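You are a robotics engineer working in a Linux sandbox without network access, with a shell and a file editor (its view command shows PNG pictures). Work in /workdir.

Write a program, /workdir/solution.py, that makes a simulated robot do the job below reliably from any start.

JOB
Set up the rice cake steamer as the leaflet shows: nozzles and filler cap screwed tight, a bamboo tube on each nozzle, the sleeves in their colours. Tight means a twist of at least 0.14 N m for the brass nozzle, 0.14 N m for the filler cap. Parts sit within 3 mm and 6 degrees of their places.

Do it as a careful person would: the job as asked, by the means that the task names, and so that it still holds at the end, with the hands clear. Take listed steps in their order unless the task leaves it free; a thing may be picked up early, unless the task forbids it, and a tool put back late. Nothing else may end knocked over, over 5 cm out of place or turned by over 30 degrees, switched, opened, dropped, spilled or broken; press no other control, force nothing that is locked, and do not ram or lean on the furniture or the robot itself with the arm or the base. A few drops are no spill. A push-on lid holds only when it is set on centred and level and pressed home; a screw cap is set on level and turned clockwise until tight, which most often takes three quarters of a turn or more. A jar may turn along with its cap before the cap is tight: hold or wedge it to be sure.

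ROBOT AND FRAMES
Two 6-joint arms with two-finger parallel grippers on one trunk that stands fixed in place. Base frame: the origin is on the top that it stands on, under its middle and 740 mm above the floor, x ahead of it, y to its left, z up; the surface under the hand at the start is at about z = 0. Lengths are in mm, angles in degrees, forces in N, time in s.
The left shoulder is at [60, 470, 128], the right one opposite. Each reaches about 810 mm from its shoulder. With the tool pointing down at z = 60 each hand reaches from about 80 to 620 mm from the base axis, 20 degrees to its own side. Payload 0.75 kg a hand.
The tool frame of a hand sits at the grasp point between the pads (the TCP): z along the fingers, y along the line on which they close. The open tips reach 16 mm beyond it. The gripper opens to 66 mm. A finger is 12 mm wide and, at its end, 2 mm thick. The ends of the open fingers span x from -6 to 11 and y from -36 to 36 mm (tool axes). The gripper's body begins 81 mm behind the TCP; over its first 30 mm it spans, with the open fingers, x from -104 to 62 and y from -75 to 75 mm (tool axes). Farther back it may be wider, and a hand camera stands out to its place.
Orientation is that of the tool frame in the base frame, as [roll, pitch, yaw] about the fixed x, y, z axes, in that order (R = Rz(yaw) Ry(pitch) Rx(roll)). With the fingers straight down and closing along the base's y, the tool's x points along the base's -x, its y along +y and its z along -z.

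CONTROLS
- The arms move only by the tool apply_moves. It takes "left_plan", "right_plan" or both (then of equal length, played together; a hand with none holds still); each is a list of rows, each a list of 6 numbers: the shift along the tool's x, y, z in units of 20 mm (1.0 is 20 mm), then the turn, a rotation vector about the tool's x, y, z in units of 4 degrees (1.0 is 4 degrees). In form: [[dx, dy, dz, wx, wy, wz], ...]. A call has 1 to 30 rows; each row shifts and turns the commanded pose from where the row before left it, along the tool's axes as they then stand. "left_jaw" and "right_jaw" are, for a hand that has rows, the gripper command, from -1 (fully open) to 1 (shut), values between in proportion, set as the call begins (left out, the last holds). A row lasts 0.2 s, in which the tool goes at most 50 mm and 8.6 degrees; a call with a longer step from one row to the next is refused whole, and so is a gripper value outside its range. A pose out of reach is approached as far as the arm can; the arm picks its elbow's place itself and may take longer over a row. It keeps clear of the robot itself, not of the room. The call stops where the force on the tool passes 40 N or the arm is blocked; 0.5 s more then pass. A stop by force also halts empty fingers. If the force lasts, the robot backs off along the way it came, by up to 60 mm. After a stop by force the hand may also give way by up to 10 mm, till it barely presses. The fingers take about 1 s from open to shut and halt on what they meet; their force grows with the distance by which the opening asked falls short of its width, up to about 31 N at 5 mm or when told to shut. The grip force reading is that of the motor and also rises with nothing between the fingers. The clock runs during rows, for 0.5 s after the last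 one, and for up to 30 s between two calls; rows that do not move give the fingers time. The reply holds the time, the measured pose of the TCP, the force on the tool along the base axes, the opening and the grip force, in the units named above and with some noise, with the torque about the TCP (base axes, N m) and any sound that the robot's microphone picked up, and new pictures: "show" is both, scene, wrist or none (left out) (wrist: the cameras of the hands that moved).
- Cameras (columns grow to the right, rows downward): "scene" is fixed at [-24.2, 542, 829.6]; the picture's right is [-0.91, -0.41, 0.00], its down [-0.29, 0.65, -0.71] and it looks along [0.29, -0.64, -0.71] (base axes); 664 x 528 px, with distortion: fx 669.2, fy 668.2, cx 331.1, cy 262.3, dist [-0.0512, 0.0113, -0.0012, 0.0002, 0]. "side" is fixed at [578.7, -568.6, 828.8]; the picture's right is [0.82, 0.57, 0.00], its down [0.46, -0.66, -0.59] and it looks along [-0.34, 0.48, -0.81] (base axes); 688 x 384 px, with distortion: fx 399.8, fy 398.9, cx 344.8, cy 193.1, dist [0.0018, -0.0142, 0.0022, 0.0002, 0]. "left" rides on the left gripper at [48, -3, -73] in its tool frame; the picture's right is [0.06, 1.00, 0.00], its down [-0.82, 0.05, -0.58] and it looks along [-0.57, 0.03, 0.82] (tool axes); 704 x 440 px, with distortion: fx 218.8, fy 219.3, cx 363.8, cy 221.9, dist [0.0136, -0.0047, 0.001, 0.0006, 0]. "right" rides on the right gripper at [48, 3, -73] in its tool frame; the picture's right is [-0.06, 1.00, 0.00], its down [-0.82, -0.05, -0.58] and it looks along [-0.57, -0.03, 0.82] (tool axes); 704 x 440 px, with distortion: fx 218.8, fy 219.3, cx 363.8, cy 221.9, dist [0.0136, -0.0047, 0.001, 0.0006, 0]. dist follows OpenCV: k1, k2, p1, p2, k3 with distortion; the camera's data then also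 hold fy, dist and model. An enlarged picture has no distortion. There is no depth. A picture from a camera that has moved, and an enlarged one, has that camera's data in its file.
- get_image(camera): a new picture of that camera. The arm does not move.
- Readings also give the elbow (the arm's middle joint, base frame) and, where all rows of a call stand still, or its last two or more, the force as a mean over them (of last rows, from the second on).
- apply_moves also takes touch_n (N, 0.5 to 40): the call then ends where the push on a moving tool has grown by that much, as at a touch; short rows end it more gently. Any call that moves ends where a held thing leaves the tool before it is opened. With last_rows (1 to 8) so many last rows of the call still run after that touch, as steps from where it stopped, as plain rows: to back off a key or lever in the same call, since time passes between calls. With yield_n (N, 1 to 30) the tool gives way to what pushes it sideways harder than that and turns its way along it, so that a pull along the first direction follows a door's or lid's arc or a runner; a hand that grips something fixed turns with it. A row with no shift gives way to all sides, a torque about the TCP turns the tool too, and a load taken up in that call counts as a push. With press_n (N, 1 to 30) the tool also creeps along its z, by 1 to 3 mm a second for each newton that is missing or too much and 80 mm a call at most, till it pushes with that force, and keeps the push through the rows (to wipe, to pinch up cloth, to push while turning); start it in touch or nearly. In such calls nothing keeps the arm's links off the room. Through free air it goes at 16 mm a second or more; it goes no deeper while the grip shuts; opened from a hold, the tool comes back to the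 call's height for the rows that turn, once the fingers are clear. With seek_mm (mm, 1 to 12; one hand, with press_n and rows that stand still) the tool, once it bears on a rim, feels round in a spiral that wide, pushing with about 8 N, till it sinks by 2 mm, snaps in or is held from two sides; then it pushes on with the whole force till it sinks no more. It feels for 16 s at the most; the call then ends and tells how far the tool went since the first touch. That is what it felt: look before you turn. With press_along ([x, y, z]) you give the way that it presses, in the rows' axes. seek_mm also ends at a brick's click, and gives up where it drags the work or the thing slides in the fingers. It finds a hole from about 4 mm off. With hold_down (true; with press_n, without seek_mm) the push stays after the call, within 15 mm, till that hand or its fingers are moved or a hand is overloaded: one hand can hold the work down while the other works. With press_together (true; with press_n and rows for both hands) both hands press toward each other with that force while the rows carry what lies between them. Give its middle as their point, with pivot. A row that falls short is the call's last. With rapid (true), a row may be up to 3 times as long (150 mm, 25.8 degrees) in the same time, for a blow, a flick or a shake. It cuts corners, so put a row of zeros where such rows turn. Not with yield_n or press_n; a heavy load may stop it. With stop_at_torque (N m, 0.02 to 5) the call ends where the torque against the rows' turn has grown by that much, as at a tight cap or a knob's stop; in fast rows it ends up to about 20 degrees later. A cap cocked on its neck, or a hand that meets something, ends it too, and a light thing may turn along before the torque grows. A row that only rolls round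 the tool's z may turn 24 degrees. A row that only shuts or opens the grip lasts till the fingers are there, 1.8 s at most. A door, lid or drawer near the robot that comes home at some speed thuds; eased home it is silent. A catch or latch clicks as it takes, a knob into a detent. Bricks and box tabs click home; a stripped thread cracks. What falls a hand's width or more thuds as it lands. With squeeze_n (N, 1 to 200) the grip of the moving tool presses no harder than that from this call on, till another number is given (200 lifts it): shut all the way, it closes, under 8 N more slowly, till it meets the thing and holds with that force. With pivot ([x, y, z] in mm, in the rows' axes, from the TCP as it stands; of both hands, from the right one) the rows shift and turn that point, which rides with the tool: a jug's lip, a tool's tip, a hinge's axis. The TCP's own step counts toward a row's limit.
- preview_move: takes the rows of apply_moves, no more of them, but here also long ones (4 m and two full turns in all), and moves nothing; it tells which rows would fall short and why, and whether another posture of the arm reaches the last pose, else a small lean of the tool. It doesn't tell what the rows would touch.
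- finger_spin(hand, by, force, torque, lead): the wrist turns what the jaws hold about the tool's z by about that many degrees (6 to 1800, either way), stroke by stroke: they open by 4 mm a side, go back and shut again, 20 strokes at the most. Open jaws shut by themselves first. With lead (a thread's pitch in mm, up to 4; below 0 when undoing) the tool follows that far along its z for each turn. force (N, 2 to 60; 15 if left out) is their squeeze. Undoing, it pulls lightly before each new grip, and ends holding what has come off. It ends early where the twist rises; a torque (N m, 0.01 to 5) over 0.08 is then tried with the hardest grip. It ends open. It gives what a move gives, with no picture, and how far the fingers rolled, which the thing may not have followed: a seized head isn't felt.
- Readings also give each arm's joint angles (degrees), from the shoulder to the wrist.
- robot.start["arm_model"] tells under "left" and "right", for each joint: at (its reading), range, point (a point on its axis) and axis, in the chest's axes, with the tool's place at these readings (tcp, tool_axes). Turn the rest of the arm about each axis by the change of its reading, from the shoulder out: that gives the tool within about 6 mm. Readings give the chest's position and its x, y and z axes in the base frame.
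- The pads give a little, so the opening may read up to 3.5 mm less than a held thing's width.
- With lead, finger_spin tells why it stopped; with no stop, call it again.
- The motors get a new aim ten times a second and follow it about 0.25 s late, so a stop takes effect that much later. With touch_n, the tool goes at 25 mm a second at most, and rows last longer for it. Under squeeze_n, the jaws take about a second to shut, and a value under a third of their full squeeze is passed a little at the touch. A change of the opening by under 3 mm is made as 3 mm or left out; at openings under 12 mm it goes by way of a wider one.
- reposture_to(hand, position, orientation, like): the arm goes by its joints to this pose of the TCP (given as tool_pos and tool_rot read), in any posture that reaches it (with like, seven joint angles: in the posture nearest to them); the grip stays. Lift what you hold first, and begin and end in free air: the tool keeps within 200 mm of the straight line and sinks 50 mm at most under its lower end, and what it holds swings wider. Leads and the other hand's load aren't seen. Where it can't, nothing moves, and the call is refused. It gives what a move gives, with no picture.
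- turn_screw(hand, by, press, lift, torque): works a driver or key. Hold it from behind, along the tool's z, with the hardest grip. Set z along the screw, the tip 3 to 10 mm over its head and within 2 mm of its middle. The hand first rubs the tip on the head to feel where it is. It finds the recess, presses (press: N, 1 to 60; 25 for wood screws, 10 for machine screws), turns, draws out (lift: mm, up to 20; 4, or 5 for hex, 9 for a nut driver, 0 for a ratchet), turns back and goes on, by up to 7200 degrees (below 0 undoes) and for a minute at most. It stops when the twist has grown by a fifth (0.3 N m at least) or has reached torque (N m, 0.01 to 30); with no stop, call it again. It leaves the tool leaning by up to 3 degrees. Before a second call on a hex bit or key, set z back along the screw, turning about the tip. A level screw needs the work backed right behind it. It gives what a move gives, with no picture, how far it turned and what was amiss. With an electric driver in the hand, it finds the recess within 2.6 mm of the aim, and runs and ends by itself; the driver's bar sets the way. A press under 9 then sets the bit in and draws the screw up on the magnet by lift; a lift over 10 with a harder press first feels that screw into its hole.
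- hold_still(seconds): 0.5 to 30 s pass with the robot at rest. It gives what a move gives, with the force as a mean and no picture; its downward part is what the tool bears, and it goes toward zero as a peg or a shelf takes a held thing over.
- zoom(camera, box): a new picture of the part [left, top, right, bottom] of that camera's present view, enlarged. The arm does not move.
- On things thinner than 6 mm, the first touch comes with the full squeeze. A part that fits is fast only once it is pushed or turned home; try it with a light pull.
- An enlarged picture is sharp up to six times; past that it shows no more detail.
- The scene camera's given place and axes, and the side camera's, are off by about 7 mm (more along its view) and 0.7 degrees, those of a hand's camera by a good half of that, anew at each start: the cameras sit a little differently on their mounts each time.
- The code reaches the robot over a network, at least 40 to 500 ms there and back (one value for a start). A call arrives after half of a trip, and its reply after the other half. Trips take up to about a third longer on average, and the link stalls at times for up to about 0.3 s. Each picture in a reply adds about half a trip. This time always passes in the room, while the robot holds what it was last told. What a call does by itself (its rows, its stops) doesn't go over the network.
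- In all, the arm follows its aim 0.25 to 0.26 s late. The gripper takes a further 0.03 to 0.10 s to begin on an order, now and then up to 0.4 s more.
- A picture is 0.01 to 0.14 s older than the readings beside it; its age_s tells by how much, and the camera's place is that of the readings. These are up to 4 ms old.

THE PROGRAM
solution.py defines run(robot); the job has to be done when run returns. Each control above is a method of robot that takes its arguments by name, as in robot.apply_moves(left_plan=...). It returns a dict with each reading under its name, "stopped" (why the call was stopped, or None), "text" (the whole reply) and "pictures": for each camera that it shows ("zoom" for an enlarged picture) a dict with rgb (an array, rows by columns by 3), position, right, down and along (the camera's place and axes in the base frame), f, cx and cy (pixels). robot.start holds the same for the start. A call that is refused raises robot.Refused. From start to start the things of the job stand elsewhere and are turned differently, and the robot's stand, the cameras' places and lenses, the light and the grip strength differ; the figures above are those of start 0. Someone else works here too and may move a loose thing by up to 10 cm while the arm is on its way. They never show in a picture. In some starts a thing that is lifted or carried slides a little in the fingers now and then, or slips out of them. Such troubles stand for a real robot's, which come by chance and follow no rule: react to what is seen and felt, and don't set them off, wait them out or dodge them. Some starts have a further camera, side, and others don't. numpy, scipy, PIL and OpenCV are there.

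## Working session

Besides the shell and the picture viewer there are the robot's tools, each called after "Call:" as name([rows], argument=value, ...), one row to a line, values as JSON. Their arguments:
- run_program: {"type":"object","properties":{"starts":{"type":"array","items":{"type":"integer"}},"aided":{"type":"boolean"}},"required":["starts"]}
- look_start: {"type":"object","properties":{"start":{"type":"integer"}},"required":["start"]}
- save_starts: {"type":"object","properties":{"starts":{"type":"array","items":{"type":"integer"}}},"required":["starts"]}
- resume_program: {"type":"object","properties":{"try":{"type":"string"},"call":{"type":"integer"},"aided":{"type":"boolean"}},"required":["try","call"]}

Start 0 reads:
t: 0.0
left_tool_pos: [387.0, 386.9, 311.8]
left_tool_rot: [179.8, -0.8, 179.9]
left_force: [-0.4, -1.5, -0.3]
left_ft_torque: [0.03, 0.0, 0.01]
left_opening: 66.0
left_gripper_force: 0.0
left_joint angles: [14.2, -1.5, 0.0, 75.6, 0.1, 106.7, 14.1]
left_elbow: [110.1, 457.0, 428.9]
right_tool_pos: [287.3, -206.5, 314.9]
right_tool_rot: [-179.3, -0.5, -179.8]
right_force: [-0.4, 0.0, 0.2]
right_ft_torque: [0.02, -0.05, -0.02]
right_opening: 66.0
right_gripper_force: 0.1
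right_joint angles: [49.2, 0.8, 0.0, 72.3, 0.0, 107.8, 49.0]
right_elbow: [102.0, -422.0, 426.8]
chest position: [0.0, 0.1, 127.9]
chest axes: [[1.0, 0.0004, 0.0], [-0.0004, 1.0, 0.0], [0.0, 0.0, 1.0]]
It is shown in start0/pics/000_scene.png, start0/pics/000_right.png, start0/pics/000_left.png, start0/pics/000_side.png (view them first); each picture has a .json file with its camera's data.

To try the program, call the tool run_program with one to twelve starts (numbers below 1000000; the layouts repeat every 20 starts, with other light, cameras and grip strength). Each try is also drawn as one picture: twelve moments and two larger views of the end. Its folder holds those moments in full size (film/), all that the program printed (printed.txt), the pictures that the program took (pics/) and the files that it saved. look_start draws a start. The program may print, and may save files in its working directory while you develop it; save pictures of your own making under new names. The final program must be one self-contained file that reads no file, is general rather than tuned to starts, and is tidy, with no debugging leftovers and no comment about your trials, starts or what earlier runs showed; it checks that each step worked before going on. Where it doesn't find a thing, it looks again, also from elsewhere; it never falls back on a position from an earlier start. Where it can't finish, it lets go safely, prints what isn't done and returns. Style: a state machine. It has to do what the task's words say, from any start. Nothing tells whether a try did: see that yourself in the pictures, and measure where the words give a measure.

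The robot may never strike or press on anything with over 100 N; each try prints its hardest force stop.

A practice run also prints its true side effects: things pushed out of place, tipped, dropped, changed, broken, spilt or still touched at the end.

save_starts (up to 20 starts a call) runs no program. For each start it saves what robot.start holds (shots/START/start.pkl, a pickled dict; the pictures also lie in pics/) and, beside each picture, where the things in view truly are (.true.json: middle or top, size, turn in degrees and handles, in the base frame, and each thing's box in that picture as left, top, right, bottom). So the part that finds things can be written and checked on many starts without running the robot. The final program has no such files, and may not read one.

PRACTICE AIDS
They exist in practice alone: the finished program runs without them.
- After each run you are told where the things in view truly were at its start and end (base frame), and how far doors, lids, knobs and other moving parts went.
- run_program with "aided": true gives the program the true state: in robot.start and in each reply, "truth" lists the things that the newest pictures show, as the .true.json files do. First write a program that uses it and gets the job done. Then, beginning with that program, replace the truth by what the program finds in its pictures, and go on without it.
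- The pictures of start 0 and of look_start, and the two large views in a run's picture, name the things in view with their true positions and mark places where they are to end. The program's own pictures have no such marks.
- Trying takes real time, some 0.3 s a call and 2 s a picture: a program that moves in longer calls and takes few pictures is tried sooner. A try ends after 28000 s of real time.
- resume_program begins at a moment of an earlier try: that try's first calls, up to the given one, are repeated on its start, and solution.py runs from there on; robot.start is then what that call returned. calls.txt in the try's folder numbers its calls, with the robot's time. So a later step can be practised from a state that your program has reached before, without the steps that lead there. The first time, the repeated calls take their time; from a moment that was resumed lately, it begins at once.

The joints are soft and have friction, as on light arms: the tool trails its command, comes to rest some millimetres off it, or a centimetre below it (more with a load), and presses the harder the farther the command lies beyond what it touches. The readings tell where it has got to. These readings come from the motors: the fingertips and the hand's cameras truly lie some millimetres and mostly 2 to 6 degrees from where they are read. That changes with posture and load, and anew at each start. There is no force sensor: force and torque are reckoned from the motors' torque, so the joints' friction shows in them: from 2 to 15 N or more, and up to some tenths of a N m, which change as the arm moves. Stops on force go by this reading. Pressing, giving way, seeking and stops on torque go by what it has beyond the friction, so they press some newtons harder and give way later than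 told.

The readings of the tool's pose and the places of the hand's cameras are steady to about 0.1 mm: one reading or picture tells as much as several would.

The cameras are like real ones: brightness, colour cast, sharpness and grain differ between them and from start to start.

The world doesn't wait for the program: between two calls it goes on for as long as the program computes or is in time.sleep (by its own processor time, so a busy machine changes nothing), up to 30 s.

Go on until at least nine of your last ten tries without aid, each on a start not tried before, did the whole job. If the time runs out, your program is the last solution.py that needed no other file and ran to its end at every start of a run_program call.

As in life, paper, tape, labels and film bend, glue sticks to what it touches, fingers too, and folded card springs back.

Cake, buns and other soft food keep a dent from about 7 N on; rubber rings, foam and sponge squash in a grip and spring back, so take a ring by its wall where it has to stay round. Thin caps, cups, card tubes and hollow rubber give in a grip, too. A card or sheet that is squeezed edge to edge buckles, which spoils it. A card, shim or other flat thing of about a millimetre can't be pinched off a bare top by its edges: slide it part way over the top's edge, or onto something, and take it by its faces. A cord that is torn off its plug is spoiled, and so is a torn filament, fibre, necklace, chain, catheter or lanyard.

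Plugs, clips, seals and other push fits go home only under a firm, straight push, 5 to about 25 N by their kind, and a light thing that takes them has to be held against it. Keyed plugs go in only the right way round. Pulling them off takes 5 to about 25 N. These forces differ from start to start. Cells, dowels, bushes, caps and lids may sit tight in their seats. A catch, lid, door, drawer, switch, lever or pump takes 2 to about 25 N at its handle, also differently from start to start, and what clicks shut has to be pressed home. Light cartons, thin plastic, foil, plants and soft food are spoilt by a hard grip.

```bash
cd /workdir; ls -laR . | head -50; cat start0/pics/*.json; nproc; free -g; python3 -V
```

```text
.:
total 16
drwxr-xr-x  4 agent agent 4096 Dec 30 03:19 .
drwxr-xr-x 22 root  root  4096 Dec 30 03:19 ..
drwxr-xr-x  2 agent agent 4096 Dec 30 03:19 pics
drwxr-xr-x  3 agent agent 4096 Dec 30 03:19 start0

./pics:
total 8
drwxr-xr-x 2 agent agent 4096 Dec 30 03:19 .
drwxr-xr-x 4 agent agent 4096 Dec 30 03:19 ..

./start0:
total 12
drwxr-xr-x 3 agent agent 4096 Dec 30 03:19 .
drwxr-xr-x 4 agent agent 4096 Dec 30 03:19 ..
drwxr-xr-x 2 agent agent 4096 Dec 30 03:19 pics

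./start0/pics:
total 1740
drwxr-xr-x 2 agent agent   4096 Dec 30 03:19 .
drwxr-xr-x 3 agent agent   4096 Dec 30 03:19 ..
-rw-r--r-- 1 agent agent    272 Jan  1  1970 000_left.json
-rw-r--r-- 1 agent agent 429561 Jan  1  1970 000_left.png
-rw-r--r-- 1 agent agent    275 Jan  1  1970 000_right.json
-rw-r--r-- 1 agent agent 428443 Jan  1  1970 000_right.png
-rw-r--r-- 1 agent agent    273 Jan  1  1970 000_scene.json
-rw-r--r-- 1 agent agent 503028 Jan  1  1970 000_scene.png
-rw-r--r-- 1 agent agent    273 Jan  1  1970 000_side.json
-rw-r--r-- 1 agent agent 392379 Jan  1  1970 000_side.png
{"position": [340.4, 383.7, 386.5], "right": [-0.0579, 0.9984, 0.0036], "down": [0.8248, 0.0458, 0.5635], "along": [0.5623, 0.0356, -0.8261], "f": 218.8, "cx": 363.8, "cy": 221.9, "fy": 219.3, "dist": [0.0136, -0.0047, 0.001, 0.0006, 0], "model": "radial", "age_s": 0.048}{"position": [240.1, -202.8, 389.0], "right": [0.0574, 0.9982, -0.0118], "down": [0.8216, -0.0405, 0.5687], "along": [0.5671, -0.0424, -0.8225], "f": 218.8, "cx": 363.8, "cy": 221.9, "fy": 219.3, "dist": [0.0136, -0.0047, 0.001, 0.0006, 0], "model": "radial", "age_s": 0.042}{"position": [-24.2, 542.0, 829.6], "right": [-0.9121, -0.41, 0.0], "down": [-0.2904, 0.6461, -0.7059], "along": [0.2894, -0.6439, -0.7083], "f": 669.2, "cx": 331.1, "cy": 262.3, "fy": 668.2, "dist": [-0.0512, 0.0113, -0.0012, 0.0002, 0], "model": "radial", "age_s": 0.086}{"position": [578.7, -568.6, 828.8], "right": [0.8192, 0.5735, 0.0], "down": [0.4625, -0.6606, -0.5913], "along": [-0.3391, 0.4844, -0.8064], "f": 399.8, "cx": 344.8, "cy": 193.1, "fy": 398.9, "dist": [0.0018, -0.0142, 0.0022, 0.0002, 0], "model": "radial", "age_s": 0.096}2
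               total        used        free      shared  buff/cache   available
Mem:               3           0           3           0           0           3
Swap:              0           0           0
Python 3.13.15
```

View /workdir/start0/pics/000_scene.png

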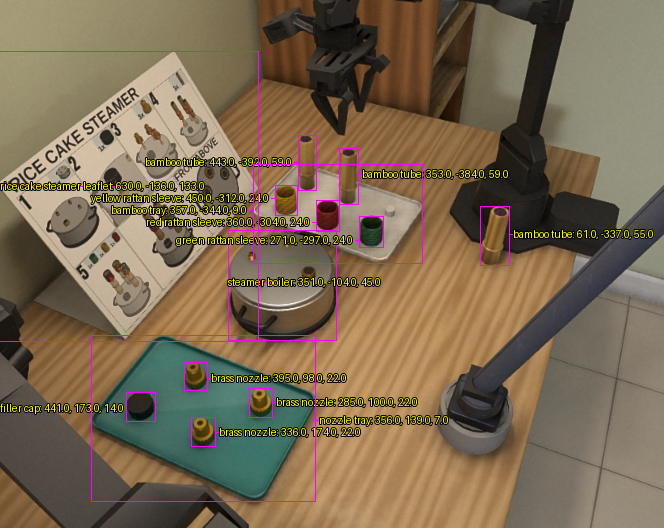

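View /workdir/start0/pics/000_side.png

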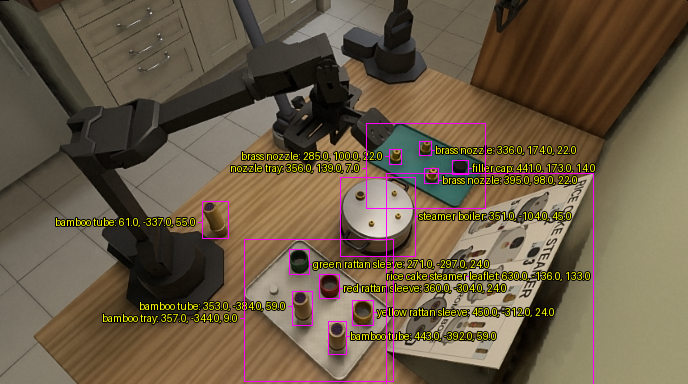

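View /workdir/start0/pics/000_left.png

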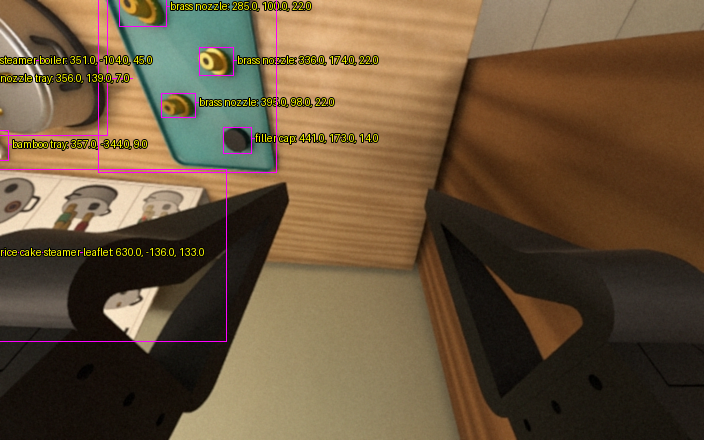

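View /workdir/start0/pics/000_right.png

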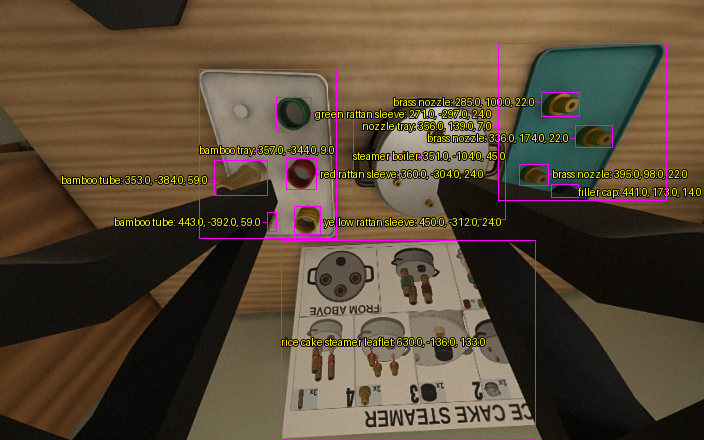

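Call:
save_starts(starts=[0,1,2,3,4,5,6,7,8,9,10,11,12,13,14,15,16,17,18,19])

```text
shots/0: start.pkl, pics/000_scene.true.json, pics/000_right.true.json, pics/000_left.true.json, pics/000_side.true.json
shots/1: start.pkl, pics/000_scene.true.json, pics/000_right.true.json, pics/000_left.true.json, pics/000_side.true.json
shots/2: start.pkl, pics/000_scene.true.json, pics/000_right.true.json, pics/000_left.true.json, pics/000_side.true.json
shots/3: start.pkl, pics/000_scene.true.json, pics/000_right.true.json, pics/000_left.true.json, pics/000_side.true.json
shots/4: start.pkl, pics/000_scene.true.json, pics/000_right.true.json, pics/000_left.true.json, pics/000_side.true.json
shots/5: start.pkl, pics/000_scene.true.json, pics/000_right.true.json, pics/000_left.true.json, pics/000_side.true.json
shots/6: start.pkl, pics/000_scene.true.json, pics/000_right.true.json, pics/000_left.true.json, pics/000_side.true.json
shots/7: start.pkl, pics/000_scene.true.json, pics/000_right.true.json, pics/000_left.true.json, pics/000_side.true.json
shots/8: start.pkl, pics/000_scene.true.json, pics/000_right.true.json, pics/000_left.true.json, pics/000_side.true.json
shots/9: start.pkl, pics/000_scene.true.json, pics/000_right.true.json, pics/000_left.true.json, pics/000_side.true.json
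shots/10: start.pkl, pics/000_scene.true.json, pics/000_right.true.json, pics/000_left.true.json, pics/000_side.true.json
shots/11: start.pkl, pics/000_scene.true.json, pics/000_right.true.json, pics/000_left.true.json, pics/000_side.true.json
shots/12: start.pkl, pics/000_scene.true.json, pics/000_right.true.json, pics/000_left.true.json, pics/000_side.true.json
shots/13: start.pkl, pics/000_scene.true.json, pics/000_right.true.json, pics/000_left.true.json, pics/000_side.true.json
shots/14: start.pkl, pics/000_scene.true.json, pics/000_right.true.json, pics/000_left.true.json, pics/000_side.true.json
shots/15: start.pkl, pics/000_scene.true.json, pics/000_right.true.json, pics/000_left.true.json, pics/000_side.true.json
shots/16: start.pkl, pics/000_scene.true.json, pics/000_right.true.json, pics/000_left.true.json, pics/000_side.true.json
shots/17: start.pkl, pics/000_scene.true.json, pics/000_right.true.json, pics/000_left.true.json, pics/000_side.true.json
shots/18: start.pkl, pics/000_scene.true.json, pics/000_right.true.json, pics/000_left.true.json, pics/000_side.true.json
shots/19: start.pkl, pics/000_scene.true.json, pics/000_right.true.json, pics/000_left.true.json, pics/000_side.true.json
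```

```bash
cd /workdir; ls shots/0 shots/0/pics; cat shots/0/pics/000_scene.true.json; echo; python3 -c "
import pickle
d=pickle.load(open('shots/0/start.pkl','rb'))
for k,v in d.items():
    if k=='pictures':
        for c,p in v.items(): print(c,{a:(b if a!='rgb' else b.shape) for a,b in p.items()})
    else: print(k,repr(v))
"; pip list 2>/dev/null
```

```text
shots/0:
pics
start.pkl

shots/0/pics:
000_left.json
000_left.png
000_left.true.json
000_right.json
000_right.png
000_right.true.json
000_scene.json
000_scene.png
000_scene.true.json
000_side.json
000_side.png
000_side.true.json
{"time_s": 0.0, "things": [{"name": "steamer boiler", "centre": [351.0, -104.0, 45.0], "size": [232.0, 176.0, 89.0], "yaw": -89.0, "tilt": 0, "foot_top_z": [0.0, 89.0], "box": [228, 230, 336, 340]}, {"name": "bamboo tube", "centre": [61.0, -337.0, 55.0], "size": [36.0, 36.0, 110.0], "yaw": -66.0, "tilt": 0, "foot_top_z": [0.0, 110.0], "box": [480, 206, 509, 265]}, {"name": "red rattan sleeve", "centre": [360.0, -304.0, 24.0], "size": [41.0, 41.0, 40.0], "yaw": -95.0, "tilt": 0, "foot_top_z": [4.0, 44.0], "box": [316, 200, 339, 231]}, {"name": "bamboo tube", "centre": [353.0, -384.0, 59.0], "size": [36.0, 36.0, 110.0], "yaw": -95.0, "tilt": 0, "foot_top_z": [4.0, 114.0], "box": [339, 148, 358, 204]}, {"name": "yellow rattan sleeve", "centre": [450.0, -312.0, 24.0], "size": [41.0, 41.0, 40.0], "yaw": -95.0, "tilt": 0, "foot_top_z": [4.0, 44.0], "box": [275, 185, 297, 215]}, {"name": "bamboo tube", "centre": [443.0, -392.0, 59.0], "size": [36.0, 36.0, 110.0], "yaw": -95.0, "tilt": 0, "foot_top_z": [4.0, 114.0], "box": [298, 135, 316, 190]}, {"name": "green rattan sleeve", "centre": [271.0, -297.0, 24.0], "size": [41.0, 41.0, 40.0], "yaw": -95.0, "tilt": 0, "foot_top_z": [4.0, 44.0], "box":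 [359, 216, 383, 247]}, {"name": "brass nozzle", "centre": [285.0, 100.0, 22.0], "size": [32.0, 32.0, 36.0], "yaw": -91.0, "tilt": 0, "foot_top_z": [4.0, 40.0], "box": [249, 388, 272, 417]}, {"name": "brass nozzle", "centre": [336.0, 174.0, 22.0], "size": [32.0, 32.0, 36.0], "yaw": -91.0, "tilt": 0, "foot_top_z": [4.0, 40.0], "box": [191, 417, 215, 446]}, {"name": "brass nozzle", "centre": [395.0, 98.0, 22.0], "size": [32.0, 32.0, 36.0], "yaw": -91.0, "tilt": 0, "foot_top_z": [4.0, 40.0], "box": [184, 362, 207, 390]}, {"name": "filler cap", "centre": [441.0, 173.0, 14.0], "size": [38.0, 38.0, 19.0], "yaw": -91.0, "tilt": 0, "foot_top_z": [4.0, 23.0], "box": [126, 392, 155, 421]}, {"name": "bamboo tray", "centre": [357.0, -344.0, 9.0], "size": [180.0, 280.0, 18.0], "yaw": -95.0, "tilt": 0, "foot_top_z": [0.0, 18.0], "box": [253, 164, 422, 263]}, {"name": "nozzle tray", "centre": [356.0, 139.0, 7.0], "size": [180.0, 280.0, 13.0], "yaw": -91.0, "tilt": 0, "foot_top_z": [0.0, 13.0], "box": [91, 335, 315, 501]}, {"name": "rice cake steamer leaflet", "centre": [630.0, -136.0, 133.0], "size": [420.0, 193.0, 265.0], "yaw": -92.0, "tilt": 0, "foot_top_z": [0.0, 265.0], "box": [-4, 51, 258, 341]}]}
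stopped None
text 't: 0.0\nleft_tool_pos: [387.0, 386.9, 311.8]\nleft_tool_rot: [179.8, -0.8, 179.9]\nleft_force: [-0.4, -1.5, -0.3]\nleft_ft_torque: [0.03, 0.0, 0.01]\nleft_opening: 66.0\nleft_gripper_force: 0.0\nleft_joint angles: [14.2, -1.5, 0.0, 75.6, 0.1, 106.7, 14.1]\nleft_elbow: [110.1, 457.0, 428.9]\nright_tool_pos: [287.3, -206.5, 314.9]\nright_tool_rot: [-179.3, -0.5, -179.8]\nright_force: [-0.4, 0.0, 0.2]\nright_ft_torque: [0.02, -0.05, -0.02]\nright_opening: 66.0\nright_gripper_force: 0.1\nright_joint angles: [49.2, 0.8, 0.0, 72.3, 0.0, 107.8, 49.0]\nright_elbow: [102.0, -422.0, 426.8]\nchest position: [0.0, 0.1, 127.9]\nchest axes: [[1.0, 0.0004, 0.0], [-0.0004, 1.0, 0.0], [0.0, 0.0, 1.0]]'
t 0.0
left_tool_pos [387.0, 386.9, 311.8]
left_tool_rot [179.8, -0.8, 179.9]
left_force [-0.4, -1.5, -0.3]
left_ft_torque [0.03, 0.0, 0.01]
left_opening 66.0
left_gripper_force 0.0
left_joint angles [14.2, -1.5, 0.0, 75.6, 0.1, 106.7, 14.1]
left_elbow [110.1, 457.0, 428.9]
right_tool_pos [287.3, -206.5, 314.9]
right_tool_rot [-179.3, -0.5, -179.8]
right_force [-0.4, 0.0, 0.2]
right_ft_torque [0.02, -0.05, -0.02]
right_opening 66.0
right_gripper_force 0.1
right_joint angles [49.2, 0.8, 0.0, 72.3, 0.0, 107.8, 49.0]
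right_elbow [102.0, -422.0, 426.8]
chest position [0.0, 0.1, 127.9]
chest axes [[1.0, 0.0004, 0.0], [-0.0004, 1.0, 0.0], [0.0, 0.0, 1.0]]
scene {'position': array([-24.2, 542. , 829.6]), 'right': array([-0.9121, -0.41  ,  0.    ]), 'down': array([-0.2904,  0.6461, -0.7059]), 'along': array([ 0.2894, -0.6439, -0.7083]), 'f': 669.2, 'cx': 331.1, 'cy': 262.3, 'fy': 668.2, 'dist': array([-0.0512,  0.0113, -0.0012,  0.0002,  0.    ]), 'model': 'radial', 'age_s': 0.086, 'rgb': (528, 664, 3)}
right {'position': array([ 240.1, -202.8,  389. ]), 'right': array([ 0.0574,  0.9982, -0.0118]), 'down': array([ 0.8216, -0.0405,  0.5687]), 'along': array([ 0.5671, -0.0424, -0.8225]), 'f': 218.8, 'cx': 363.8, 'cy': 221.9, 'fy': 219.3, 'dist': array([ 0.0136, -0.0047,  0.001 ,  0.0006,  0.    ]), 'model': 'radial', 'age_s': 0.042, 'rgb': (440, 704, 3)}
left {'position': array([340.4, 383.7, 386.5]), 'right': array([-0.0579,  0.9984,  0.0036]), 'down': array([0.8248, 0.0458, 0.5635]), 'along': array([ 0.5623,  0.0356, -0.8261]), 'f': 218.8, 'cx': 363.8, 'cy': 221.9, 'fy': 219.3, 'dist': array([ 0.0136, -0.0047,  0.001 ,  0.0006,  0.    ]), 'model': 'radial', 'age_s': 0.048, 'rgb': (440, 704, 3)}
side {'position': array([ 578.7, -568.6,  828.8]), 'right': array([0.8192, 0.5735, 0.    ]), 'down': array([ 0.4625, -0.6606, -0.5913]), 'along': array([-0.3391,  0.4844, -0.8064]), 'f': 399.8, 'cx': 344.8, 'cy': 193.1, 'fy': 398.9, 'dist': array([ 0.0018, -0.0142,  0.0022,  0.0002,  0.    ]), 'model': 'radial', 'age_s': 0.096, 'rgb': (384, 688, 3)}
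arm_model {'left': {'at': [14.24, -1.49, 0.0, 75.62, 0.05, 106.71, 14.13], 'range': [[-175.0, 175.0], [-104.0, 70.0], [0.0, 0.0], [2.0, 178.0], [-175.0, 175.0], [-105.0, 126.0], [-175.0, 175.0]], 'point': [[60.0, 470.0, -48.0], [60.0, 470.0, 0.0], [60.0, 470.0, 0.0], [110.1, 457.3, 301.5], [296.6, 410.0, 356.2], [389.8, 386.3, 383.5], [388.3, 386.6, 278.8]], 'axis': [[0.0, 0.0, -1.0], [0.2459, 0.9693, 0.0], [0.0, 0.0, 0.0], [0.2459, 0.9693, 0.0], [-0.9324, 0.2365, -0.2734], [0.2461, 0.9692, -0.0009], [0.0145, -0.0028, 0.9999]], 'slides': [False, False, False, False, False, False, False], 'tcp': [387.0, 386.9, 183.8], 'tool_axes': [[-0.9999, 0.0013, 0.0137], [0.0014, 1.0, 0.0028], [-0.0137, 0.0028, -0.9999]]}, 'right': {'at': [49.24, 0.8, 0.0, 72.26, -0.05, 107.78, 49.01], 'range': [[-175.0, 175.0], [-104.0, 70.0], [0.0, 0.0], [2.0, 178.0], [-175.0, 175.0], [-105.0, 126.0], [-175.0, 175.0]], 'point': [[60.0, -470.0, -48.0], [60.0, -470.0, 0.0], [60.0, -470.0, 0.0], [101.6, -421.7, 299.2], [226.5, -276.8, 357.5], [289.0, -204.4, 386.6], [288.1, -205.6, 281.9]], 'axis': [[0.0, 0.0, 1.0], [-0.7574, 0.6529, 0.0], [0.0, 0.0, 0.0], [-0.7574, 0.6529, 0.0], [0.6246, 0.7245, 0.2914], [-0.7573, 0.6531, -0.0008], [-0.0089, -0.0116, -0.9999]], 'slides': [False, False, False, False, False, False, False], 'tcp': [287.3, -206.7, 186.9], 'tool_axes': [[-1.0, -0.0029, 0.0081], [-0.003, 0.9999, -0.0115], [-0.0081, -0.0116, -0.9999]]}}
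```

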